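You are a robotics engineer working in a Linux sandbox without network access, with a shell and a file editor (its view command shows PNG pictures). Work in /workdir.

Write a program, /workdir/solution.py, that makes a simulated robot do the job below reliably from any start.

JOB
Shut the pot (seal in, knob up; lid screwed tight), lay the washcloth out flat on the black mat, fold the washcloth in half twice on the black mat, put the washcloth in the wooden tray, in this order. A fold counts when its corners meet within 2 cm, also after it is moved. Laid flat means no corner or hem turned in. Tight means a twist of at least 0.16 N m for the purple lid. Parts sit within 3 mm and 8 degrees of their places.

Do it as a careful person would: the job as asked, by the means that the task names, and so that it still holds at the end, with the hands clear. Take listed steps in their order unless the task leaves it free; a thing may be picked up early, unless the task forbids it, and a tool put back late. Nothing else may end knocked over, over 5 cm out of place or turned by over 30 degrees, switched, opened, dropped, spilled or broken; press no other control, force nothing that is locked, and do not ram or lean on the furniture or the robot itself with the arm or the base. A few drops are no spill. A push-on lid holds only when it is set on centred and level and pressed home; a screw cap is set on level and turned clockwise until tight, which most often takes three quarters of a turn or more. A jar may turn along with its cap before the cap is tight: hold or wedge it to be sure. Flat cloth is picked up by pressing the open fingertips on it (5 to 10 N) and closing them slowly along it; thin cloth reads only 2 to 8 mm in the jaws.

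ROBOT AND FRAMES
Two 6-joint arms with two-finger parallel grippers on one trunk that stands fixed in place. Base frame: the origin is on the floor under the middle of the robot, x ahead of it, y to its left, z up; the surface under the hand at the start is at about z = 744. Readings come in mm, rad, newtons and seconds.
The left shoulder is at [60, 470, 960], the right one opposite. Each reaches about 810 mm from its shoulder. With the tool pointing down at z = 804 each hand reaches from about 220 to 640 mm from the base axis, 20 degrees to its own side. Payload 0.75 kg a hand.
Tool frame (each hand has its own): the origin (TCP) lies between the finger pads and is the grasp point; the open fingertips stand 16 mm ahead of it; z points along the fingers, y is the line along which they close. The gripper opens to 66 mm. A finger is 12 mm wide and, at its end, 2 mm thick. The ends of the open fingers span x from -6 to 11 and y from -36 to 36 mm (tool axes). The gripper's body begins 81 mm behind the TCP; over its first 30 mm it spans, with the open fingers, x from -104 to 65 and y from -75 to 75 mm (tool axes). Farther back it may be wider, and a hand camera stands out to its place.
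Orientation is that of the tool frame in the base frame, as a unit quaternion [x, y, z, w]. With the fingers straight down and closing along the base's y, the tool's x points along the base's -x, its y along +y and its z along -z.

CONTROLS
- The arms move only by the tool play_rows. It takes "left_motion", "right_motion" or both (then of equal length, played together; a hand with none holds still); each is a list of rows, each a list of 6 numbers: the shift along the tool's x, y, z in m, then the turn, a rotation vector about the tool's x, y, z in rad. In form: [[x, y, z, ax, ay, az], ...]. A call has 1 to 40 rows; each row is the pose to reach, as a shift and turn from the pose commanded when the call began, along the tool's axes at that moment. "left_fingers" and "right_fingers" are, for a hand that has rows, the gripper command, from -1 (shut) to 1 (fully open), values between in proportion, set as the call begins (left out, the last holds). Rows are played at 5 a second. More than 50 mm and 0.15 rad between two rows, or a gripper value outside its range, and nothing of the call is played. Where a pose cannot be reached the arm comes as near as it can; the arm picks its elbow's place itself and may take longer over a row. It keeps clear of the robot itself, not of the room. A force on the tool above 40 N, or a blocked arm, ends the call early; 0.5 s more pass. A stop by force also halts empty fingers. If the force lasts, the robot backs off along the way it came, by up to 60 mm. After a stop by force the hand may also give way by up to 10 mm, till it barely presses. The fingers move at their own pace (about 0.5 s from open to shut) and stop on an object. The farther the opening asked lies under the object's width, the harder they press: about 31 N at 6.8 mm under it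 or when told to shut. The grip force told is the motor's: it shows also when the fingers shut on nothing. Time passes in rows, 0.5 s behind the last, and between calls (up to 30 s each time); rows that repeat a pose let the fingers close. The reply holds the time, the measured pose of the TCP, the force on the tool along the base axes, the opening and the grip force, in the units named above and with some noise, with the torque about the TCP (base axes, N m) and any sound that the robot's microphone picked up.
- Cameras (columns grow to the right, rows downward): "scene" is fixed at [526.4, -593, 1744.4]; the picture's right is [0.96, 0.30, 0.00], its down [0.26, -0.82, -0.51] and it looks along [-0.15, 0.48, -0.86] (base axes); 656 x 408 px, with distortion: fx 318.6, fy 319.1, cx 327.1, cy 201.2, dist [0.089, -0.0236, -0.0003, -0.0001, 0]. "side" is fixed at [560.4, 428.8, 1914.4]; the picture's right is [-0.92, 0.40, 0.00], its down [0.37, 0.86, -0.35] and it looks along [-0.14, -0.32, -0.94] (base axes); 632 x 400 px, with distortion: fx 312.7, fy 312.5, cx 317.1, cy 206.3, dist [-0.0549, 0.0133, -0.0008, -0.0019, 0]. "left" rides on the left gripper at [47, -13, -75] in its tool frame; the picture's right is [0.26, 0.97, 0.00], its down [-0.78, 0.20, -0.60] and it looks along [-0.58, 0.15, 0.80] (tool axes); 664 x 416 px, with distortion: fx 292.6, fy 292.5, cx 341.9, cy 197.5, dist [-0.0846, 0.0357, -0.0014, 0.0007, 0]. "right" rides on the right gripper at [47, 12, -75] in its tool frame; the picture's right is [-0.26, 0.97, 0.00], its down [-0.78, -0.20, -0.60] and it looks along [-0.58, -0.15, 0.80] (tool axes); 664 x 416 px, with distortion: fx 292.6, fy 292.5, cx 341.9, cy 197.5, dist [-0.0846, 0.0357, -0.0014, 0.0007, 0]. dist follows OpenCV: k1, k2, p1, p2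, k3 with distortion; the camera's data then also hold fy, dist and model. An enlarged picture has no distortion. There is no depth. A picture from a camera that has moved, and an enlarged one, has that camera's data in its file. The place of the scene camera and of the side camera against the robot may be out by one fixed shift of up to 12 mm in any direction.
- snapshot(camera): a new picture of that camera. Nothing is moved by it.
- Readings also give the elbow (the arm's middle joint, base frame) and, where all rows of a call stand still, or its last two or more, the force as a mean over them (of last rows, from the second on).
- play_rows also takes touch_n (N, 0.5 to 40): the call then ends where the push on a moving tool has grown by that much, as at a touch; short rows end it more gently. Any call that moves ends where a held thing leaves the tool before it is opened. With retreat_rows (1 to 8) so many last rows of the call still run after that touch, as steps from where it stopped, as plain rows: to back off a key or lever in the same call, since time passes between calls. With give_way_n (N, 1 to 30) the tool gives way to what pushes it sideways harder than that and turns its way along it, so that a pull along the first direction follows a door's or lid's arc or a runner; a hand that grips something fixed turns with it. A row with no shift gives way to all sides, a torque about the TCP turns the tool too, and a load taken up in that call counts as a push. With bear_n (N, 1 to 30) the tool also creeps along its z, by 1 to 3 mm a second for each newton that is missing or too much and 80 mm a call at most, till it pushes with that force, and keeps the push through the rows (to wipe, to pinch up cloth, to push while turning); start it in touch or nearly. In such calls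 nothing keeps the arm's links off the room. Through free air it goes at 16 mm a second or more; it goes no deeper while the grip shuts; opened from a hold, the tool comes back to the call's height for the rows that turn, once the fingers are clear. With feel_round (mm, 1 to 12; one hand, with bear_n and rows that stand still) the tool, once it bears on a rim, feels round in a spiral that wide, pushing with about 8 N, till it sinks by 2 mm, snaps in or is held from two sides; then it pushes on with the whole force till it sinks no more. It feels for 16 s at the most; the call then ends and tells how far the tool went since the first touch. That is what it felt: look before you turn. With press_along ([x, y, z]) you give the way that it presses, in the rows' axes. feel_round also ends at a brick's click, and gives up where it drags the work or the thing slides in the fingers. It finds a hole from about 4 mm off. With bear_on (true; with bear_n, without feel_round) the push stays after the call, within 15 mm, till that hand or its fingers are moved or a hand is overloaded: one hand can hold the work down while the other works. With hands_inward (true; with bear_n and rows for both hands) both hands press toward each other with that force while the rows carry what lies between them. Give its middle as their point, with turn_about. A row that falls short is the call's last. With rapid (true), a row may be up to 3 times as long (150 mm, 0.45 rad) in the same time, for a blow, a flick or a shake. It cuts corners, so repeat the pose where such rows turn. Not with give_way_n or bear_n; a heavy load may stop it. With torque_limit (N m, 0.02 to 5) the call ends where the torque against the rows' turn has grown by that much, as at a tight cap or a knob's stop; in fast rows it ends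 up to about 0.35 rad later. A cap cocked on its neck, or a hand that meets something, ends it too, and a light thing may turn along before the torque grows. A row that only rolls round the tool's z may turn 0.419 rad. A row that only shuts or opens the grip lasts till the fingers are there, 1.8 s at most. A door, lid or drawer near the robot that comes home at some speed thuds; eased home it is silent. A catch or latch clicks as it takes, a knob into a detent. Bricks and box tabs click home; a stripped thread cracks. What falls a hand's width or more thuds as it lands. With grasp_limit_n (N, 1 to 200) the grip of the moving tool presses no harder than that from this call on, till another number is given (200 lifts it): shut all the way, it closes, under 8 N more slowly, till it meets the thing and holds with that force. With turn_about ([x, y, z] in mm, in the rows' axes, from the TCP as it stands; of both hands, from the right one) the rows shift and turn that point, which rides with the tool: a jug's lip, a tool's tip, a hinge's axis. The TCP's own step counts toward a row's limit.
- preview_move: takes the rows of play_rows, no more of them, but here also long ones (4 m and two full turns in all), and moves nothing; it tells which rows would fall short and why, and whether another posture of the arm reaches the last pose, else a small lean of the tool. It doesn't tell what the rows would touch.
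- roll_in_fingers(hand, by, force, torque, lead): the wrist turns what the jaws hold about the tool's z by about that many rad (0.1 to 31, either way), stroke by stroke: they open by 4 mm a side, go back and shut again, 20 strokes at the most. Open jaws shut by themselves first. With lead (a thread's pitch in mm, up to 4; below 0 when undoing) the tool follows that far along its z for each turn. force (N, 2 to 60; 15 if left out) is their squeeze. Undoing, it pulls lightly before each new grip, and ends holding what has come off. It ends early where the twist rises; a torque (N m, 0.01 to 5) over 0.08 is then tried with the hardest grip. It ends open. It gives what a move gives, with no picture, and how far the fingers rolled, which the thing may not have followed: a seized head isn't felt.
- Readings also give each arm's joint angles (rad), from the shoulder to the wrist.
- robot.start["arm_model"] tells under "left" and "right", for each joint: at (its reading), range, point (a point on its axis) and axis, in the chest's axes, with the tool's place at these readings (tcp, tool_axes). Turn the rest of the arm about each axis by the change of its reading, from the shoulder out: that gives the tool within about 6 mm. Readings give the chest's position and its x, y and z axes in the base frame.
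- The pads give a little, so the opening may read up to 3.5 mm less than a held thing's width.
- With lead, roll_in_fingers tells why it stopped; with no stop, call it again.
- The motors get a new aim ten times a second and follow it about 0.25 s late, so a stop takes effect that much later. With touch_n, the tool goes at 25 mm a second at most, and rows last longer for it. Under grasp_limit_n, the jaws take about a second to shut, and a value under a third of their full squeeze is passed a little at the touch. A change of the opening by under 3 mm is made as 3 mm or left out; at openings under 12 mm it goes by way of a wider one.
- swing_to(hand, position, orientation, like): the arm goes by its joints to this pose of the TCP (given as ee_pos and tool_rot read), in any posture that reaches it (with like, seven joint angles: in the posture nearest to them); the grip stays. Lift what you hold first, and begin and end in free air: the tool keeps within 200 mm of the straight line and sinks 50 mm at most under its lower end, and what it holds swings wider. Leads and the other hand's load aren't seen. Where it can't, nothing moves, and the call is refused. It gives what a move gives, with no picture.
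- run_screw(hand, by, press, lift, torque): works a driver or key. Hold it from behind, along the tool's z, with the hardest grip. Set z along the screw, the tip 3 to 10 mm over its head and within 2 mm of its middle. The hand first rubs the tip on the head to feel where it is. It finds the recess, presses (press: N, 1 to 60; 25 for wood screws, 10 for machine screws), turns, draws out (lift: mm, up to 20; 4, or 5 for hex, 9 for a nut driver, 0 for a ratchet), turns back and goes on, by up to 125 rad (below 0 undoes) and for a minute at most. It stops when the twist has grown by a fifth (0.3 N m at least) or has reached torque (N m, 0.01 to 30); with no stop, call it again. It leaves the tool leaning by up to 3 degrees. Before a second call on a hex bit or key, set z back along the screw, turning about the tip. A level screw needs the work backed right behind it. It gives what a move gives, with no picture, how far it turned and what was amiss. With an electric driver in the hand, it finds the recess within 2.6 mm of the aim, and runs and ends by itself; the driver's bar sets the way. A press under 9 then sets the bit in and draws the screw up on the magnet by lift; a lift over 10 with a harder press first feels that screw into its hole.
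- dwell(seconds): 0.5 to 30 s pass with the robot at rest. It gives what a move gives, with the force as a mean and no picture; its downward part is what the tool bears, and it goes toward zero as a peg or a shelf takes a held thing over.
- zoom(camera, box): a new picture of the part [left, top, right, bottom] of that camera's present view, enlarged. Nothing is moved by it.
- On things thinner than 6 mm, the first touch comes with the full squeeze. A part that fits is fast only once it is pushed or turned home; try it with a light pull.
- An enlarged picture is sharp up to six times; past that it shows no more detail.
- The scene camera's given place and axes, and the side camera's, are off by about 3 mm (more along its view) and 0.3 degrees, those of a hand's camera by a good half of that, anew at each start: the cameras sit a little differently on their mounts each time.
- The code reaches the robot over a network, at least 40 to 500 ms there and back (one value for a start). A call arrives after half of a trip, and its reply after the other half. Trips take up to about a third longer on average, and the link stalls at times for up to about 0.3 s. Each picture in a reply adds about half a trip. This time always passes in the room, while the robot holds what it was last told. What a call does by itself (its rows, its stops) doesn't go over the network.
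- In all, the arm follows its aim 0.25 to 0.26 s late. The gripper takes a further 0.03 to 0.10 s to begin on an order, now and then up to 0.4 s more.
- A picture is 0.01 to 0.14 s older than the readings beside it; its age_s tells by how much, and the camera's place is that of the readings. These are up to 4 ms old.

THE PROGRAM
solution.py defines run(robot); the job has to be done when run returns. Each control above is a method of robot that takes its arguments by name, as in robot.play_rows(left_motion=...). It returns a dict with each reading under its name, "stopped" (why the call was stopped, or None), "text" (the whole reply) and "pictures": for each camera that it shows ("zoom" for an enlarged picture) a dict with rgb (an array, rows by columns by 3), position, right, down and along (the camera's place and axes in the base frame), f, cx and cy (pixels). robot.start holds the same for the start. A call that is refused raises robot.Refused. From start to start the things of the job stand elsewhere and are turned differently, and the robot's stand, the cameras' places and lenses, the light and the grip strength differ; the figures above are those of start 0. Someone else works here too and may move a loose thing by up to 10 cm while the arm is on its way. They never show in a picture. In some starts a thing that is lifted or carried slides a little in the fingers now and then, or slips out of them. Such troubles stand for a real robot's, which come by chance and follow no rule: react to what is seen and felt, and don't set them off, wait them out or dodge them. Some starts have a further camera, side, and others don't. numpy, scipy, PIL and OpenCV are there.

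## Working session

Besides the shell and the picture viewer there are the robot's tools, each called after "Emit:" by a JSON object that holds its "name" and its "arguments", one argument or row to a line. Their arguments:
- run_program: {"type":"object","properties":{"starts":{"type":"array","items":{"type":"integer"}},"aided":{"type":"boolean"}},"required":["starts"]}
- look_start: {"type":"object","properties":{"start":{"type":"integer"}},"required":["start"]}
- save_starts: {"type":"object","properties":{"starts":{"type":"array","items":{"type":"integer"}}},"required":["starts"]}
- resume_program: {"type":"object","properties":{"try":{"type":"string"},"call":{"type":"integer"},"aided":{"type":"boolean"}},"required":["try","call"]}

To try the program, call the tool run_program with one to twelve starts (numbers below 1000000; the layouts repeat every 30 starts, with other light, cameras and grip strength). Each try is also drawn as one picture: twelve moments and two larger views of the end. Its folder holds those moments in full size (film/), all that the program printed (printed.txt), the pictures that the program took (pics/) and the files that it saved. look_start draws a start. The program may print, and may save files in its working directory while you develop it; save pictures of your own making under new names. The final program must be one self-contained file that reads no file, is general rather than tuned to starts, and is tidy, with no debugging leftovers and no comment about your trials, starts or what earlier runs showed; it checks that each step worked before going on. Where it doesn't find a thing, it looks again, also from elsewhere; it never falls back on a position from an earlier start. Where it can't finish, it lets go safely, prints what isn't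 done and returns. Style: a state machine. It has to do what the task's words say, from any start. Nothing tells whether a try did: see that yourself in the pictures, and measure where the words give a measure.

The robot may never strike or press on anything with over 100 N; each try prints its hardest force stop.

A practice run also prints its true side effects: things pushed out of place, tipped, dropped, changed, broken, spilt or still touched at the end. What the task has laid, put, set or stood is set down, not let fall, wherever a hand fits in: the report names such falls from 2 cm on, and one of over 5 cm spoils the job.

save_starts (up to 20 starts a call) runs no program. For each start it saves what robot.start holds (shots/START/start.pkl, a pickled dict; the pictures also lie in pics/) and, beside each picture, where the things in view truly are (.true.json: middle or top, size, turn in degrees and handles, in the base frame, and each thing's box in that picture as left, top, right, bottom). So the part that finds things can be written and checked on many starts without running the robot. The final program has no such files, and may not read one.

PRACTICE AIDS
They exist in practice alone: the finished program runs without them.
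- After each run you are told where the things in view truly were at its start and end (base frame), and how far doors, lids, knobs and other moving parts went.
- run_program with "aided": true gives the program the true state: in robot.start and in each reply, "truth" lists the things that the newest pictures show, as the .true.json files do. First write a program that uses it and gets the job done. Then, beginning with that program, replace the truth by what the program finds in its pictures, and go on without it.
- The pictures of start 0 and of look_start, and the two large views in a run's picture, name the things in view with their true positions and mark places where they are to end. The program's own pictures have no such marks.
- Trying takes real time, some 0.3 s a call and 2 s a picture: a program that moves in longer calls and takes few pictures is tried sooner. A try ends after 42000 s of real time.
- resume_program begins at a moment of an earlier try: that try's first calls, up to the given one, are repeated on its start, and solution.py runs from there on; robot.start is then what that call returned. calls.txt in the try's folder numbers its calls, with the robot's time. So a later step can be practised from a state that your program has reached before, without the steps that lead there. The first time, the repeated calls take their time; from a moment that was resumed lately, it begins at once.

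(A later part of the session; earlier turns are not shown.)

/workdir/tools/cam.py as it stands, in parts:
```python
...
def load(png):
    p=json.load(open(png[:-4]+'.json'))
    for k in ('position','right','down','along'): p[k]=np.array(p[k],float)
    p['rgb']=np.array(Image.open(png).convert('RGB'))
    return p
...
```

```bash
cd /workdir && ls runs | tail -8 && for r in 119 120; do G='REL\|shut\|carried\|inset\|tail\|landed' W=200 ./lg $r; done; ls runs/119_*/*.jpg
```

```text
117_start6
117_start8
117_start9
118_start6
119_start6
120_start24
121_start24
122_start24
== runs/119_start6/
[104 166s] REL start BR [480,-105,2] TR-BR [-3,3,-1] BL [472,187,15] TL-BL [-1,5,-14]
[109 177s]   landed right [470.5 -93.4   0. ] off [-2.1 -0.2  0.2] yaw -46.15 lean [ 0. -0.] roll 0.2 [-1.4 -0.8 10.7]
[109 177s]   landed left [336.5 -93.9   2.2] off [ 2.8 -4.4  0. ] yaw -92.35 lean [ 3.5 -8.7] roll 3.79 [-7.6 11.6  8.6]
[110 179s]   shut right 2.0 moved [-2.  -0.5  0.1] roll 0.12 [-2.5 -2.1 10. ]
[110 179s]   shut left 2.0 moved [ 9.2 -2.8  0.4] roll 3.95 [-5.3  9.5  7.6]
[113 179s] REL pinched BR [469,-95,12] TR-BR [2,-2,-11] BL [473,185,15] TL-BL [-2,7,-14]
[113 179s] inset dict_values([array([14.6, 10.9]), array([-10.3,   8.1])])
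[114 186s]   carried left 2.0 [ 342.7 -106.3  302.1] off [-3.1  2.8 -2.9] yaw -92.35 tilt 39.41
[114 186s]   carried right 2.0 [ 467.7 -113.6  303. ] off [-0.7 -1.7 -2. ] yaw -46.15 tilt 25.65
[116 186s] REL hang BR [466,-118,312] TR-BR [2,2,-11] BL [473,-91,38] TL-BL [1,-12,-7]
[117 191s]   carried left 2.0 [345.7 176.4 144.2] off [-0.  -5.5  4.2] yaw -92.35 tilt 32.25
[117 191s]   carried right 1.8 [458.6 160.7 142.1] off [ -9.8 -18.4   2.1] yaw -46.15 tilt 59.46
[119 191s] REL tail BR [455,150,147] TR-BR [6,7,-7] BL [470,-4,1] TL-BL [-4,-6,0]
[120 195s]   carried left 2.0 [347.5  17.9  59.6] off [ 1.8  1.9 -2.4] yaw -92.35 tilt 29.11
[120 195s]   carried right 1.8 [469.   14.1  63.2] off [0.6 0.9 1.2] yaw -46.15 tilt 26.02
[122 195s] REL over BR [469,8,74] TR-BR [2,3,-11] BL [470,-4,1] TL-BL [-4,-6,0] BL-BR [1,-12,-73] ALL 75.2 xy 21.6
[122 195s] tail [468.2  -7.2] d [-10.6 -12.2]
[123 198s]   carried left 2.0 [336.6   3.7   8.4] off [ 1.5 -0.   0.4] yaw -92.35 tilt 15.44
[123 198s]   carried right 1.8 [459.3   0.3   8.7] off [ 1.5 -0.6  0.7] yaw -46.15 tilt 17.32
[124 198s] REL placed BR [459,-4,20] TR-BR [3,0,-11] BL [470,-4,1] TL-BL [-5,-6,0] BL-BR [11,0,-19] ALL 22.0 xy 11.0
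[131 206s] REL fold2 BR [468,-11,5] TR-BR [-1,-3,-2] BL [470,-4,1] TL-BL [-4,-6,1] BL-BR [2,7,-4] ALL 10.6 xy 10.4
== runs/120_start24/
[86 140s] REL flat 1 0 3 2 BR [624,-106,6] TR-BR [-291,13,0] BL [636,188,8] TL-BL [-295,12,-3]
[91 148s]   landed left [485.3 180.9   1.5] off [ 1.3 -0.2  1.7] yaw -92.52 lean [-0. -0.] roll 0.1 [ 1.7 -1.1 10.2]
[91 148s]   landed right [478.8 -90.8   1.5] off [0.8 0.5 1.2] yaw 87.96 lean [0. 0.] roll 0.08 [ 5.9  5.5 12.4]
[92 154s]   shut left 3.6 moved [0.9 0.2 1.7] roll -0.14 [-0.   0.7 11. ]
[92 154s]   shut right 2.9 moved [-0.7  0.2  1. ] roll -0.25 [ 1.4  1.5 13.4]
[95 158s]   carried left 2.9 [524.3 179.7 175.1] off [-0.7 -1.6  0.1] yaw -90.84 tilt 4.93
[95 158s]   carried right 2.5 [526.3 -91.7 173.3] off [ 1.3 -1.2 -1.7] yaw 89.64 tilt 17.0
[97 158s] REL hang BR [535,-100,43] TR-BR [-25,3,1] BL [534,190,40] TL-BL [-20,1,-2]
[98 162s]   carried left 2.9 [331.6 182.5  13.6] off [ 1.6  1.2 -0.4] yaw -90.84 tilt 0.34
[98 162s]   carried right 2.5 [329.4 -91.3  11.4] off [-0.6 -0.8 -2.6] yaw 89.64 tilt 0.23
[105 168s] REL fold1 BR [461,-101,9] TR-BR [-3,1,-8] BL [462,194,9] TL-BL [0,1,-8]
[110 168s] REL start BR [461,-101,9] TR-BR [-3,1,-8] BL [462,194,9] TL-BL [0,1,-8]
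[115 178s]   landed left [455.2 186.7   0. ] off [-1.7 -0.4  1.4] yaw 46.72 lean [0. 0.] roll 0.07 [-0.6  0.5 11.6]
[115 178s]   landed right [320.8 184.    2.2] off [0.2 4.  0.3] yaw 89.9 lean [ 3.9 40.1] roll 2.97 [ -7.  -10.1   8.3]
[116 180s]   shut left 1.4 moved [-1.2 -1.2  1.2] roll 0.18 [ 1.5 -1.4 11.1]
[116 180s]   shut right 1.8 moved [5.6 3.1 1.8] roll 3.13 [-3.5 -4.9  7.6]
[119 180s] REL pinched BR [460,-98,9] TR-BR [-3,-1,-8] BL [454,186,13] TL-BL [2,2,-12]
[119 180s] inset dict_values([array([ -9.4, -10. ]), array([ 10.4, -10.9])])
[120 187s]   carried left 1.1 [453.5  98.9 295.6] off [-0.5 -1.2 -9.4] yaw 46.72 tilt 25.36
[120 187s]   carried right 1.8 [327.6  94.8 307.6] off [ 1.1 -4.3  2.6] yaw 89.9 tilt 39.89
[122 187s] REL hang BR [438,63,38] TR-BR [-17,13,-12] BL [456,104,304] TL-BL [2,-3,-12]
[123 191s]   carried left 1.1 [ 452.7 -136.5  146.1] off [-1.3 -1.5  6.1] yaw 46.72 tilt 52.41
[123 191s]   carried right 1.8 [ 325.9 -134.1  143.2] off [-0.6  1.8  3.2] yaw 89.9 tilt 31.89
[125 191s] REL tail BR [468,24,1] TR-BR [-17,18,5] BL [452,-125,151] TL-BL [5,-8,-9]
[128 194s]   carried left 1.1 [454.3 -46.  103.9] off [ 0.3 -1.  -4.1] yaw 46.72 tilt 32.21
[128 194s]   carried right 1.8 [327.9 -46.2 106.1] off [ 1.5 -0.3 -1.9] yaw 89.9 tilt 30.38
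[131 196s]   carried left 1.1 [453.6  -2.6  67.3] off [-0.4  2.4  5.3] yaw 46.72 tilt 25.76
[131 196s]   carried right 1.8 [327.1  -6.6  62.4] off [ 0.7 -0.7  0.4] yaw 89.9 tilt 31.05
[135 196s] REL over BR [469,21,1] TR-BR [-17,18,4] BL [455,5,77] TL-BL [1,-4,-12] BL-BR [-14,-16,76] ALL 79.7 xy 38.2
[135 196s] tail [460.7  30.2] d [-2.7 25.2]
[136 199s]   carried left 1.1 [453.   20.1   9.3] off [ 1.7 -0.2  1.3] yaw 46.72 tilt 14.45
[136 199s]   carried right 1.8 [326.5  19.7   9.3] off [2.7 0.3 1.3] yaw 89.9 tilt 15.95
[137 199s] REL placed BR [469,21,1] TR-BR [-17,17,5] BL [453,25,20] TL-BL [2,-1,-13] BL-BR [-16,4,19] ALL 25.2 xy 24.0
[144 207s] REL fold2 BR [469,21,1] TR-BR [-17,18,1] BL [456,29,10] TL-BL [1,-6,-2] BL-BR [-13,8,9] ALL 24.8 xy 24.8
[156 221s]   landed right [386.4 -95.7   9. ] off [-0.3 -3.  -3. ] yaw -7.6 lean [ 0. -0.] roll -0.63 [-2.1 -2.5  1.6]
[157 222s]   shut right 2.2 moved [-0.3 -3.2 -3.2] roll -0.74 [-1.1 -1.6  2.1]
[159 222s] REL clamped BR [469,21,1] TR-BR [-17,17,3] BL [459,15,13] TL-BL [-1,-4,-5] BL-BR [-10,-6,12] ALL 27.9 xy 27.7
[160 224s]   carried right 2.2 [ 386.5 -139.    43. ] off [ 0.5 -0.1 -3.8] yaw -7.6 tilt 0.64
[162 231s]   carried right 2.2 [ 449.4 -358.3   18. ] off [-2.   1.3  2. ] yaw -6.0 tilt 1.05
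[171 238s] REL stowed BR [516,-224,3] TR-BR [-18,19,5] BL [523,-244,22] TL-BL [-16,12,-15] BL-BR [7,-20,19] ALL 48.4 xy 46.3
runs/119_start6/d106_view.jpg
runs/119_start6/d107_view.jpg
runs/119_start6/d112_peek.jpg
runs/119_start6/d115_hang.jpg
runs/119_start6/d118_tail.jpg
runs/119_start6/d121_over.jpg
runs/119_start6/d130_view.jpg
runs/119_start6/d135_fold2.jpg
```

```bash
cd /workdir && cat src/60_clothview.py src/62_tray.py src/40_survey.py
```

```text
CLOTH_SIDE = 296.0
CLOTH_THICKNESS = 1.5
CLOTH_Z = MAT_Z + CLOTH_THICKNESS
FIRST_STRIPE, STRIPE_PITCH = 30.0, 60.0


def yellowness(colour):
    return -0.5 * colour[..., 0] + 2 * colour[..., 1]


def cloth_masks(colour, step):
    """Where a plan shows cloth, and where it shows the cloth's white stripes."""
    yellow = cv2.morphologyEx((yellowness(colour) > 0.62).astype(np.uint8), cv2.MORPH_OPEN, disc(2 / step))
    white = (colour[..., 2] > -0.05) & (colour[..., 0] < -0.2) & ~is_wood(colour)
    white &= cv2.dilate(yellow, disc(10 / step)) > 0
    cloth = cv2.morphologyEx(yellow | white, cv2.MORPH_CLOSE, disc(7 / step))
    return cv2.morphologyEx(cloth, cv2.MORPH_OPEN, disc(2 / step)) > 0, (cloth > 0) & (yellow == 0)


def fit_line(points):
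    """A point on the line, its direction from the first point to the last, and the largest miss."""
    middle = points.mean(axis=0)
    direction = np.linalg.svd(points - middle)[2][0]
    direction = direction * np.sign(direction @ (points[-1] - points[0]) + 1e-9)
    return middle, direction, np.abs((points - middle) @ across(direction)).max()


def crossing(a, along_a, b, along_b):
    return a + along_a * ((b - a) @ across(along_b)) / (along_a @ across(along_b) + 1e-9)


class Spot:
    """A place on a straight stretch of the cloth's rim, and the way into the cloth from there."""

    def __init__(self, place, inward):
        self.place, self.inward = place, inward

    @staticmethod
    def between(first, second):
        """The middle of the side that runs anticlockwise from one corner to the other."""
        return Spot((first.place + second.place) / 2, across(unit(second.place - first.place)))

    def seen_in(self, view):
        """This spot, shifted in or out to where the rim lies in another view; None if that is not there."""
        offsets = view.outline[view.clear] - self.place
        depths = (offsets @ self.inward)[np.abs(offsets @ across(self.inward)) < 45]
        depths = depths[np.abs(depths) < 22]
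        return Spot(self.place + np.median(depths) * self.inward, self.inward) if len(depths) > 8 else None


class Edge(Spot):
    """A place on the cloth's outline."""

    def __init__(self, view, index):
        super().__init__(view.along(index, 0), across(unit(view.along(index, 16) - view.along(index, -16))))

    def seen_in(self, view):
        """The same edge in another view; None if it is not there."""
        distances = np.linalg.norm(view.outline - self.place, axis=1)
        edges = (Edge(view, index) for index in np.argsort(distances) if view.clear[index] and distances[index] < 22)
        return next((edge for edge in edges if edge.inward @ self.inward > 0.7), None)


class Corner:
    """A sharp bend of the cloth's outline.

    Its score tells how much it is like a flat corner of the hem, striped which leg the stripes run along,
    and gap how much of its tip is missing."""

    def __init__(self, view, index, span=np.arange(6, 35, 2)):
        lines = [fit_line(view.along(index, way * span)) for way in (1, -1)]
        self.view, self.index = view, index
        self.legs = np.array([line[1] for line in lines])
        self.angle = np.arccos(np.clip(self.legs[0] @ self.legs[1], -1, 1))
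        self.inward = unit(self.legs.sum(axis=0))
        self.place = crossing(*lines[0][:2], *lines[1][:2])
        self.gap = float(np.linalg.norm(view.outline - self.place, axis=1).min())
        if self.gap > 25:
            self.place, self.gap = view.outline[index], 25.0
        self.hems = [view.straight_run(index, way) for way in (1, -1)]
        square = abs(self.angle - np.pi / 2) < 0.35 and max(line[2] for line in lines) < 4
        patterns = [self.pattern(view, *legs) for legs in (self.legs, self.legs[::-1])]
        self.score = max(patterns) if square else 0.0
        self.striped = int(np.argmax(patterns))

    def seen_in(self, view):
        """The nearest corner like this one in another view, a true one if there is any; None if the cloth is gone."""
        for corners in (view.true_corners, view.corners):
            near = [c for c in corners if length(c.place - self.place) < 32 and c.inward @ self.inward > 0.6]
            if near:
                return min(near, key=lambda corner: length(corner.place - self.place))
        return self if np.linalg.norm(view.outline - self.place, axis=1).min() < 12 else None

    @property
    def tip(self):
        """The spot to scoop it by, across its very end."""
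        return Spot(self.place + (self.gap - 6) * (6 < self.gap < 25) * self.inward, self.inward)

    def leg_along(self, way):
        return int(np.argmax(self.legs @ way))

    def beside(self, leg, distance=22.0):
        """The spot on one of its hems, this far from the tip."""
        normal = across(self.legs[leg])
        return Spot(self.place + distance * self.legs[leg], normal * np.sign(normal @ self.inward))

    def pattern(self, view, along, other):
        """The share of a stripe along one hem that is white, less the share of white beside it."""
        def white(offsets):
            places = self.place + np.arange(6, 43, 4)[:, None, None] * along + np.array(offsets)[:, None] * other
            return view.at(view.stripes, places).mean()

        return max(white(stripe + np.array([-2, 0, 2])) - 2 * white(stripe + np.array([-21, -17, -13, 13, 17]))
                   for stripe in FIRST_STRIPE + np.array([-3, 0, 3]))


class SheetCorner(Corner):
    """The corner that lies farthest in a direction, from the hems' course beside it."""

    def __init__(self, view, direction):
        super().__init__(view, int(np.argmax(view.outline @ direction)), np.arange(16, 71, 2))

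    def seen_in(self, view):
        """This corner, shifted to where its hems lie in another view; None if they are not there."""
        offsets, normals, misses = view.outline[view.clear] - self.place, across(self.legs), []
        for leg, normal in zip(self.legs, normals):
            beside = (offsets @ normal)[(np.abs(offsets @ leg - 32) < 16) & (np.abs(offsets @ normal) < 14)]
            if len(beside) < 5:
                return None
            misses.append(np.median(beside))
        shifted = copy(self)
        shifted.place = self.place + np.linalg.lstsq(normals, misses, rcond=0.3)[0]
        return shifted


class ClothView:
    """The cloth as pictures show it from above: what all of them have as cloth at height z."""

    def __init__(self, plan, pictures, z=CLOTH_Z):
        self.plan = plan
        quiet, _DEV['nodump'] = _DEV.get('nodump'), True  # DEV
        self.parts = [ClothView(plan, [picture], z) for picture in pictures] if len(pictures) > 1 else []
        _DEV['nodump'] = quiet  # DEV
        seen = np.array([plan.draw(picture, z, picture.hidden) < 0.5 for picture in pictures])
        masks, stripes = np.swapaxes([cloth_masks(plan.draw(picture, z), plan.step) for picture in pictures], 0, 1)
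        self.stripes = ((stripes & seen).sum(axis=0) / np.maximum(seen.sum(axis=0), 1)).astype(np.float32)
        self.unseen = cv2.dilate((~seen.any(axis=0)).astype(np.float32), disc(4 / plan.step))
        mask = (masks & seen).any(axis=0) & (masks | ~seen).all(axis=0)
        contours = cv2.findContours(mask.astype(np.uint8), cv2.RETR_EXTERNAL, cv2.CHAIN_APPROX_NONE)[0]
        contour = max(contours, key=cv2.contourArea, default=None)
        self.area = 0.0 if contour is None else cv2.contourArea(contour) * plan.step ** 2
        self.found = self.area > 1200
        self.corners = []
        if self.found:
            self.mask = cv2.drawContours(np.zeros(plan.shape, np.uint8), [contour], -1, 1, -1) > 0
            self.middle = plan.xy[self.mask].mean(axis=0)
            self.trace(plan.place(contour[:, 0]))
            self.corners = [Corner(self, index) for index in self.bends()]
        if not quiet: dump_view(self, pictures, seen, z)  # DEV

    def trace(self, points):
        """The outline, a point every 2 mm, anticlockwise."""
        if (across(points - self.middle) * (np.roll(points, -1, axis=0) - points)).sum() < 0:
            points = points[::-1]
        points = np.mean([np.roll(points, k, axis=0) for k in range(-1, 2)], axis=0)
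        run = np.r_[0, np.cumsum(np.linalg.norm(np.diff(points, axis=0, append=points[:1]), axis=1))]
        marks = np.arange(0, run[-1], 2.0)
        self.outline = np.column_stack([np.interp(marks, run[:-1], c, period=run[-1]) for c in points.T])
        self.clear = self.at(self.unseen, self.outline[None])[0] < 0.5

    def at(self, image, places):
        cells = self.plan.cell(places).astype(np.float32)
        return cv2.remap(image, cells[..., 0], cells[..., 1], cv2.INTER_LINEAR, borderMode=cv2.BORDER_REPLICATE)

    def along(self, index, distance):
        return self.outline[(index + np.round(np.asarray(distance) / 2).astype(int)) % len(self.outline)]

    def bends(self):
        """Where the outline is in clear view and turns outwards most sharply."""
        ahead = unit(np.roll(self.outline, -10, axis=0) - self.outline)
        behind = unit(self.outline - np.roll(self.outline, 10, axis=0))
        bend = np.arctan2((across(behind) * ahead).sum(axis=1), (behind * ahead).sum(axis=1))
        near = range(-10, 11)
        sharpest = bend >= np.max([np.roll(bend, k) for k in near], axis=0)
        return np.flatnonzero(sharpest & (bend > 0.8) & np.all([np.roll(self.clear, k) for k in near], axis=0))

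    def straight_run(self, index, way):
        """How far the outline runs on from a corner without a kink."""
        for distance in range(24, int(CLOTH_SIDE), 6):
            first, last = (self.along(index, way * np.array([start, start + 16])) for start in (8, distance))
            if (unit(first[1] - first[0]) @ unit(last[1] - last[0]) < 0.9
                    or not self.clear[(index + way * (distance + 16) // 2) % len(self.clear)]):
                break
        return distance + 6

    @property
    def true_corners(self):
        """The corners of the hem that show in this view or in one of its pictures, the clearest first."""
        found = []
        for corner in sorted(chain(self.corners, *(part.corners for part in self.parts)), key=lambda c: -c.score):
            if corner.score > 0.45 and all(length(corner.place - other.place) > 20 for other in found):
                found.append(corner)
        return found


class Sheet:
    """The outline taken as a four-sided sheet: its corners anticlockwise from the far left, its sides and its fill."""

    def __init__(self, view):
        angle = wrap(np.radians(cv2.minAreaRect(view.outline.astype(np.float32))[2]), np.pi / 2)
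        self.corners = [SheetCorner(view, heading(angle + (2 * k + 1) * np.pi / 4)) for k in range(4)]
        self.far_left, self.near_left, self.near_right, self.far_right = self.corners
        self.places = np.array([corner.place for corner in self.corners])
        self.middle, self.turn = self.places.mean(axis=0), angle
        self.sides = np.linalg.norm(self.places - np.roll(self.places, -1, axis=0), axis=1)
        self.fill = view.area / max(cv2.contourArea(self.places.astype(np.float32)), 1.0)
        self.gaps = np.array([corner.gap for corner in self.corners])
        self.shown = view.clear.mean()
        log("sheet", self.middle, "sides", self.sides, "fill %.3f" % self.fill, "gaps", self.gaps, "shown", self.shown, "turn", np.degrees(angle), "scores", [round(float(c.score), 1) for c in self.corners])  # DEV

    def measures(self, depth, width, under, over, gap):
        """Whether it is a full rectangle of this depth and width, give or take."""
        misses = self.sides - [depth, width, depth, width]
        return bool(misses.min() > -under and misses.max() < over and abs(self.fill - 1) < 0.05
                    and self.gaps.max() < gap and self.shown > 0.85)


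def hanging_length(picture, tip):
    """How far the cloth hangs down from tip; 0 if it does not."""
    step = 2.0
    sideways = at_height(across(unit((tip - picture.pose.p)[:2])), 0.0)
    drops, offsets = np.arange(0, tip[2] - MAT_Z, step), np.arange(-200, 201, step)
    pixels = picture.project(tip - drops[:, None, None] * UP + offsets[:, None] * sideways)
    cloth = cloth_masks(picture.sample(pixels), step)[0]
    labels = cv2.connectedComponents(cloth.astype(np.uint8))[1]
    below = labels[(drops > 20) & (drops < 120)][:, np.abs(offsets) < 50]
    dump('hang', picture.sample(pixels, picture.rgb.astype(np.float32)) * (0.6 + 0.4 * cloth[..., None]))  # DEV
    if (below > 0).mean() < 0.15:
        return 0.0
    return float(drops[(labels == np.bincount(below[below > 0]).argmax()).any(axis=1)].max())


TRAY_HALF = np.array([168.0, 108.0])
TRAY_WALL = 11.0
TRAY_FLOOR_Z, TRAY_RIM_Z = TABLE_Z + 6, TABLE_Z + 28


def is_wood(colour):
    return (colour[..., 0] < -0.5) & (np.abs(colour[..., 1] + 0.06) < 0.085)


def find_tray(pictures, mat):
    """The tray is the rectangle of wood that has table or mat all round; None if it does not show."""
    plan, z = Plan(mat.place([30, -330]), 330, 4), TRAY_RIM_Z - 8
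    seen = np.array([plan.draw(picture, z, picture.hidden) < 0.5 for picture in pictures])
    colour = np.array([plan.draw(picture, z) for picture in pictures])
    wood, bare, seen = ((mask & seen).any(axis=0).astype(np.float32)
                        for mask in (is_wood(colour), is_table(colour) | is_mat(colour), seen))

    def share(image, mask):
        total, shown = (cv2.filter2D(i, -1, mask / np.float32(mask.sum()), borderType=cv2.BORDER_CONSTANT)
                        for i in (image, seen))
        return total / np.maximum(shown, 0.3)

    offsets = Plan([0, 0], 240, plan.step).xy
    best, best_score = None, 0.7
    for yaw in np.radians(np.arange(-90, 90, 3.0)):
        outside = (np.abs(Rectangle([0, 0], yaw).local(offsets)) - TRAY_HALF - TRAY_WALL).max(axis=2)
        score = share(wood - 2 * bare, outside < 0) + 0.5 * share(bare - wood, (outside > 0) & (outside < 20))
        if score.max() > best_score:
            best, best_score = Rectangle(plan.xy.reshape(-1, 2)[score.argmax()], yaw), score.max()
    log("tray", best and best.centre, best and np.degrees(best.yaw), best_score)  # DEV
    return best


def within_reach(arm, pose):
    """The pose, drawn in towards the shoulder as far as it needs to be."""
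    for _ in range(40):
        if length(arm.wrist(arm.reading_for(pose, 1)) - arm.shoulder) < arm.STRETCH - 5:
            break
        pose = pose.shifted(-10 * at_height(heading(arm.azimuth(pose.p)), 0.0))
    return pose


def lifted(arm, z):
    """The hand's pose, raised to z if it is lower."""
    here = arm.pose
    return within_reach(arm, Pose(at_height(here.p, max(here.p[2], z)), here.R))


def halfway(arm, first, second):
    """Halfway from one pose to the other, turning the way that the wrist can."""
    middle = (first.p + second.p) / 2
    yaw = arm.azimuth(middle) + (arm.roll(first) + arm.roll(second)) / 2
    lean = unit(first.R[:, 2] + second.R[:, 2])
    return Pose(middle, tool_axes(yaw, np.arccos(-lean[2]), bearing(lean)))


def aim_pose(arm, eye, target):
    """The camera stands at eye and sees target between the open fingers."""
    sight = unit([0, 0, FINGER_TIP] - arm.mount.p)
    side = unit(np.cross(sight, np.cross([0, 1, 0], sight)))
    line = unit(target - eye)
    axes = tool_axes(bearing(line), np.arccos(-line[2])) @ np.array([np.cross(side, sight), side, sight])
    return Pose(eye - axes @ arm.mount.p, axes)


def watch_pose(arm, target, distance=540.0):
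    """The camera sees target from this distance, from as steeply above as it can, just short of the fingertips."""
    target = at_height(target, MAT_Z)
    beyond = target + at_height(0.13 * distance * heading(arm.azimuth(target)), 0.0)
    for slant in np.arange(0.2, 1.3, 0.04):
        pose = aim_pose(arm, target - distance * tool_axes(arm.azimuth(target), slant)[:, 2], beyond)
        if arm.reaches(pose, arm.STRETCH - 15):
            break
    return pose


def rest_pose(arm):
    return Pose(arm.shoulder + [230, -arm.side * 30, 60], tool_axes(-arm.side * 0.15))


def park(rig, arms=None):
    """Up first, then back beside the shoulder, where no view of the table is blocked."""
    rig.move({arm: [lifted(arm, 880), rest_pose(arm)] for arm in arms or rig.arms}, speed=200)


# Places from the mat's middle (y to the arm's own side), height, yaw and tilt in degrees.
SURVEY_VIEWS = ((-200, 330, 990, -50, -15), (-200, 150, 1010, -25, -10), (-230, 150, 900, 10, 15),
                (-60, 160, 890, -50, 30), (20, 230, 960, -115, 20), (-120, 260, 930, -80, 0))


def finger_mask(pictures):
    """Pixels that are dark in all of a hand's pictures."""
    light = np.sort([picture.colour[..., 2] for picture in pictures], axis=0)[-2]
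    return cv2.dilate((light < -0.85).astype(np.uint8), disc(5)).astype(np.float32)


def calibrate_arms(rig, mat):
    pictures = {arm: [] for arm in rig.arms}
    for x, y, z, yaw, tilt in SURVEY_VIEWS:
        goals = {}
        for arm in rig.arms:
            place = at_height(mat.place([x, arm.side * y]), z)
            axes = tool_axes(arm.side * np.radians(yaw), np.radians(tilt), arm.azimuth(place))
            goals[arm] = within_reach(arm, Pose(place, axes))
        rig.move(goals, speed=200, rest=2)
        for arm in rig.arms:
            pictures[arm].append(rig.look(arm.name))
    for arm in rig.arms:
        arm.fingers = finger_mask(pictures[arm])
    return all([arm.calibrate(pictures[arm], mat, (60, 40, 20, 10, 5)) > 150 for arm in rig.arms])
```

```bash
cd /workdir && cat tools/flow.py | head -30; python3 - <<'E'
import cv2, numpy as np
rows=[]
for r,fs in (('119_start6',['d115_hang','d118_tail','d121_over']),('120_start24',None)):
    import glob
    if fs is None: fs=[f.split('/')[-1][:-4] for f in sorted(glob.glob('runs/%s/d*.jpg'%r)) if f.endswith(('hang.jpg','tail.jpg','over.jpg'))][-3:]
    rows.append(np.hstack([cv2.resize(cv2.imread('runs/%s/%s.jpg'%(r,f)),(500,312)) for f in fs]))
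cv2.imwrite('viz/a.png',np.vstack(rows))
E
```

```text
import sys
from PIL import Image, ImageDraw
# flow layout: out scale files
def flow(files,out,scale=1.0,W=1500):
    ims=[Image.open(f).convert('RGB') for f in files]
    ims=[i.resize((int(i.width*scale*(0.6 if i.width==664 else 1)),int(i.height*scale*(0.6 if i.width==664 else 1))),Image.LANCZOS) for i in ims]
    x=y=h=0;pos=[]
    for i in ims:
        if x+i.width>W and x: x=0;y+=h+3;h=0
        pos.append((x,y));x+=i.width+3;h=max(h,i.height)
    M=Image.new('RGB',(max(p[0]+i.width for p,i in zip(pos,ims)),y+h))
    for f,i,p in zip(files,ims,pos):
        t=f.split('start')[-1].replace('.jpg','').replace('_view',''); d=ImageDraw.Draw(i); d.rectangle((0,0,6*len(t)+4,11),fill=(0,0,0)); d.text((2,0),t,fill=(255,255,0)); M.paste(i,p)
    M.save(out)
flow(sys.argv[2:],'/workdir/viz/a.png',float(sys.argv[1]))
```

View /workdir/viz/a.png

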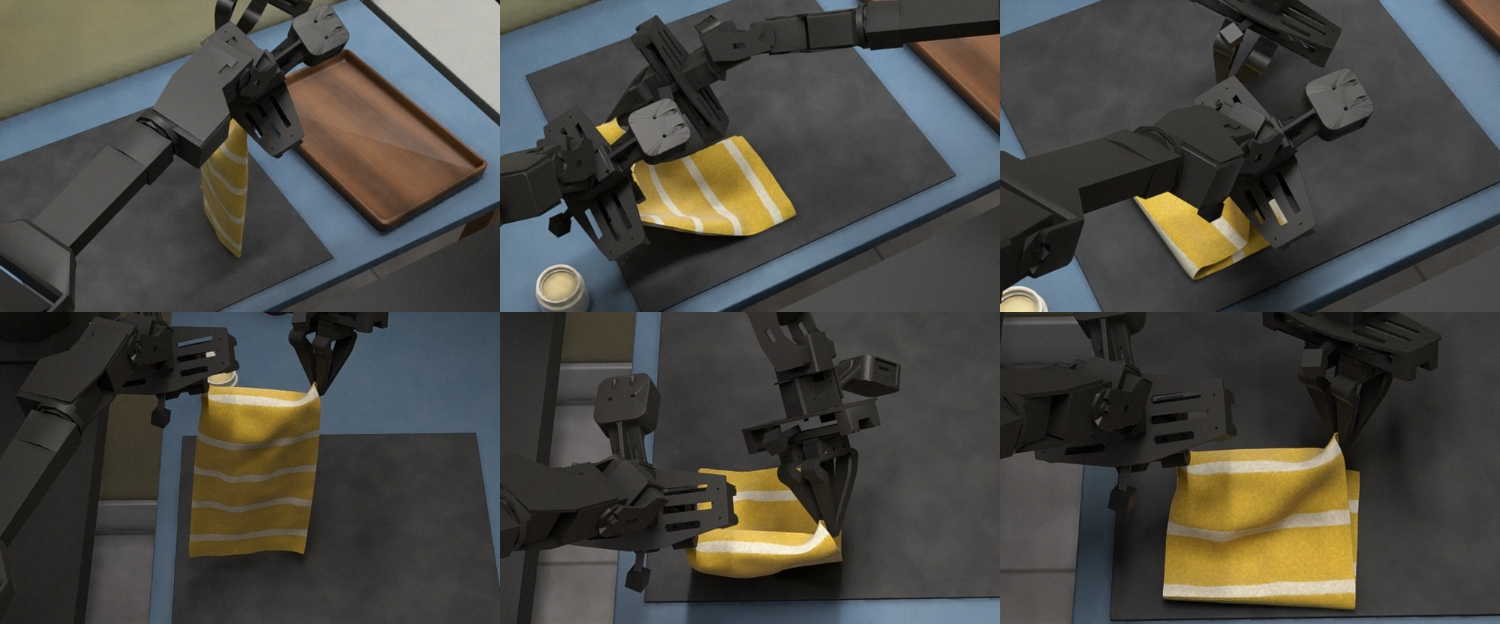

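```bash
cd /workdir && for r in 121 122; do G='REL\|shut\|carried\|inset\|tail' W=170 ./lg $r | head -22; done; python3 - <<'E'
import json,glob,numpy as np
for s in range(0,30):
    j=json.load(open(sorted(glob.glob('shots/%d/pics/*scene.json'%s))[0])); print(s,np.round(j['position']).astype(int).tolist(),end='; ')
E
```

```text
== runs/121_start24/
[86 140s] REL flat 1 0 3 2 BR [624,-106,6] TR-BR [-291,13,0] BL [636,188,8] TL-BL [-295,12,-3]
[92 153s]   shut left 2.5 moved [ 1.4 -0.8  1.5] roll 0.02 [ 3.8 -2.3 11.2]
[92 153s]   shut right 2.9 moved [ 0.3 -0.6  1.2] roll -0.16 [ 2.2  2.2 11.3]
[95 157s]   carried left 2.5 [523.7 180.5 175.7] off [-1.3 -0.9  0.7] yaw -90.92 tilt 5.02
[95 157s]   carried right 2.5 [528.7 -89.8 175. ] off [3.7 0.8 0. ] yaw 89.56 tilt 17.45
[97 157s] REL hang BR [540,-99,45] TR-BR [-24,3,0] BL [537,191,41] TL-BL [-22,1,-2]
[98 162s]   carried left 2.5 [333.7 182.   13.9] off [ 3.7  0.7 -0.1] yaw -90.92 tilt 0.48
[98 162s]   carried right 2.5 [327.1 -93.   12.2] off [-2.9 -2.4 -1.8] yaw 89.56 tilt 0.5
[105 168s] REL fold1 BR [458,-103,9] TR-BR [-3,1,-8] BL [464,191,10] TL-BL [-1,2,-9]
[111 170s] REL start BR [458,-103,9] TR-BR [-3,1,-8] BL [464,191,10] TL-BL [-1,2,-9]
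[117 181s]   shut left 1.8 moved [ 0.3 -2.   1.4] roll -0.17 [ 2.  -0.7 12.9]
[117 181s]   shut right 2.2 moved [8.7 0.6 0.9] roll 10.04 [-2.  -1.9  9.5]
[120 181s] REL pinched BR [459,-94,9] TR-BR [-4,-5,-8] BL [451,177,4] TL-BL [4,5,-3]
[120 181s] inset dict_values([array([-13.4, -16.5]), array([ 12.8, -13.6])])
[121 188s]   carried left 1.8 [449.3  92.  299.1] off [-2.1 -1.5 -5.9] yaw 46.78 tilt 26.39
[121 188s]   carried right 2.2 [336.3  92.5 303.4] off [ 2.7 -3.9 -1.6] yaw 81.69 tilt 39.16
[123 188s] REL hang BR [471,50,60] TR-BR [-3,13,-7] BL [452,93,299] TL-BL [4,3,-4]
[124 192s]   carried left 1.8 [ 448.9 -145.9  143. ] off [-2.5 -4.3  3. ] yaw 46.78 tilt 54.27
[124 192s]   carried right 2.2 [ 333.6 -136.6  143.2] off [0.  2.  3.2] yaw 81.69 tilt 31.75
[126 192s] REL tail BR [472,-17,1] TR-BR [-11,25,2] BL [450,-142,141] TL-BL [6,2,-3]
[127 194s]   carried left 1.8 [452.3 -51.4 100.6] off [ 0.9  0.1 -7.4] yaw 46.78 tilt 33.07
== runs/122_start24/
[86 140s] REL flat 1 0 3 2 BR [624,-106,6] TR-BR [-291,13,0] BL [636,188,8] TL-BL [-295,12,-3]
[92 154s]   shut left 2.9 moved [ 1.2 -0.8  1.4] roll 0.1 [-0.3  0.2 12.3]
[92 154s]   shut right 2.9 moved [-0.9  0.3  1. ] roll 0.08 [ 4.6  4.8 12. ]
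[95 158s]   carried left 2.9 [523.3 180.9 173.8] off [-1.7 -0.1 -1.2] yaw -90.72 tilt 4.85
[95 158s]   carried right 2.9 [527.3 -91.6 174.5] off [ 2.3 -1.4 -0.5] yaw 89.76 tilt 17.13
[97 158s] REL hang BR [535,-101,44] TR-BR [-24,3,1] BL [532,190,39] TL-BL [-19,0,-2]
[98 162s]   carried left 2.9 [333.1 180.9  13.5] off [ 3.1  0.  -0.5] yaw -90.72 tilt 0.15
[98 162s]   carried right 2.9 [328.8 -91.2  11.6] off [-1.2 -1.1 -2.4] yaw 89.76 tilt 0.33
[105 168s] REL fold1 BR [460,-102,9] TR-BR [-3,1,-8] BL [464,193,10] TL-BL [-1,1,-9]
[111 170s] REL start BR [460,-102,9] TR-BR [-3,1,-8] BL [464,193,10] TL-BL [-1,1,-9]
[117 181s]   shut left 2.9 moved [-7.4  6.5  1.9] roll 0.33 [-8.5  7.2 21.8]
[117 181s]   shut right 1.8 moved [15.8 -0.7  1.9] roll 10.25 [-2.1 -4.3  7.8]
[120 181s] REL pinched BR [469,-81,9] TR-BR [-8,-10,-8] BL [450,194,21] TL-BL [1,-2,-8]
[120 181s] inset dict_values([array([-24.5, -11.7]), array([ 20.3, -14.8])])
[121 188s]   carried left 2.9 [439.8  97.3 300. ] off [-1. -1. -5.] yaw 46.8 tilt 25.48
[121 188s]   carried right 1.8 [342.7  90.9 308.3] off [ 3.6 -4.3  3.3] yaw 83.17 tilt 39.88
[123 188s] REL hang BR [493,60,83] TR-BR [-1,13,-16] BL [452,115,310] TL-BL [0,-5,-5]
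[124 192s]   carried left 2.9 [ 436.1 -141.   141.1] off [-4.7 -4.3  1.1] yaw 46.8 tilt 50.35
[124 192s]   carried right 1.8 [ 338.6 -138.8  140.8] off [-0.4  1.   0.8] yaw 83.17 tilt 31.65
[126 192s] REL tail BR [488,-35,1] TR-BR [2,17,0] BL [445,-117,144] TL-BL [1,-6,-2]
[127 195s]   carried left 2.9 [440.3 -47.6 103.1] off [-0.5 -0.8 -4.9] yaw 46.8 tilt 30.64
0 [526, -593, 1744]; 1 [695, -735, 1672]; 2 [426, -529, 1786]; 3 [599, -1141, 1627]; 4 [696, -766, 1568]; 5 [728, -1543, 1864]; 6 [-209, 308, 1690]; 7 [628, -824, 1476]; 8 [-276, 243, 1707]; 9 [556, -826, 1409]; 10 [566, -908, 1510]; 11 [305, -850, 1512]; 12 [621, -906, 1421]; 13 [442, -819, 1519]; 14 [-319, 318, 1580]; 15 [632, -826, 1454]; 16 [175, -863, 1461]; 17 [-316, 289, 1512]; 18 [564, -1852, 2109]; 19 [654, -869, 2043]; 20 [510, -732, 1568]; 21 [-357, 315, 1518]; 22 [-383, 344, 1523]; 23 [520, -564, 1732]; 24 [420, -845, 1966]; 25 [660, -869, 1457]; 26 [721, -597, 1791]; 27 [-308, 328, 1556]; 28 [674, -680, 1624]; 29 [467, -1048, 1815]; 
```

```bash
cd /workdir && ls runs/120_start24/*.jpg | xargs -n1 basename | tr '\n' ' '; grep -h "REL flat" runs/099_start6/log.txt runs/117_start{0,3,12,24}/log.txt | cut -c1-60; python3 - <<'E'
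import cv2, numpy as np, glob
fs=sorted(glob.glob('runs/120_start24/d*_own.jpg'))
cv2.imwrite('viz/a.png',np.vstack([cv2.resize(cv2.imread(f),(1000,313)) for f in fs]))
E
```

```text
d088_view.jpg d089_view.jpg d094_peek.jpg d096_hang.jpg d104_view.jpg d109_fold1.jpg d112_view.jpg d113_view.jpg d118_peek.jpg d121_hang.jpg d124_tail.jpg d127_turn_own.jpg d130_mid_own.jpg d133_over_own.jpg d134_over.jpg d143_view.jpg d148_fold2.jpg d154_view.jpg d158_peek.jpg d167_view.jpg d175_stowed.jpg [79 134s] REL flat 0 1 2 3 BR [631,-135,1] TR-BR [-294,-16,4
[86 154s] REL flat 1 0 3 2 BR [616,-155,7] TR-BR [-291,10,-5
[78 128s] REL flat 1 0 3 2 BR [701,-151,5] TR-BR [-292,5,3] 
[86 142s] REL flat 0 1 2 3 BR [650,-134,1] TR-BR [-295,-4,5]
[86 140s] REL flat 1 0 3 2 BR [624,-106,6] TR-BR [-291,13,0]
```

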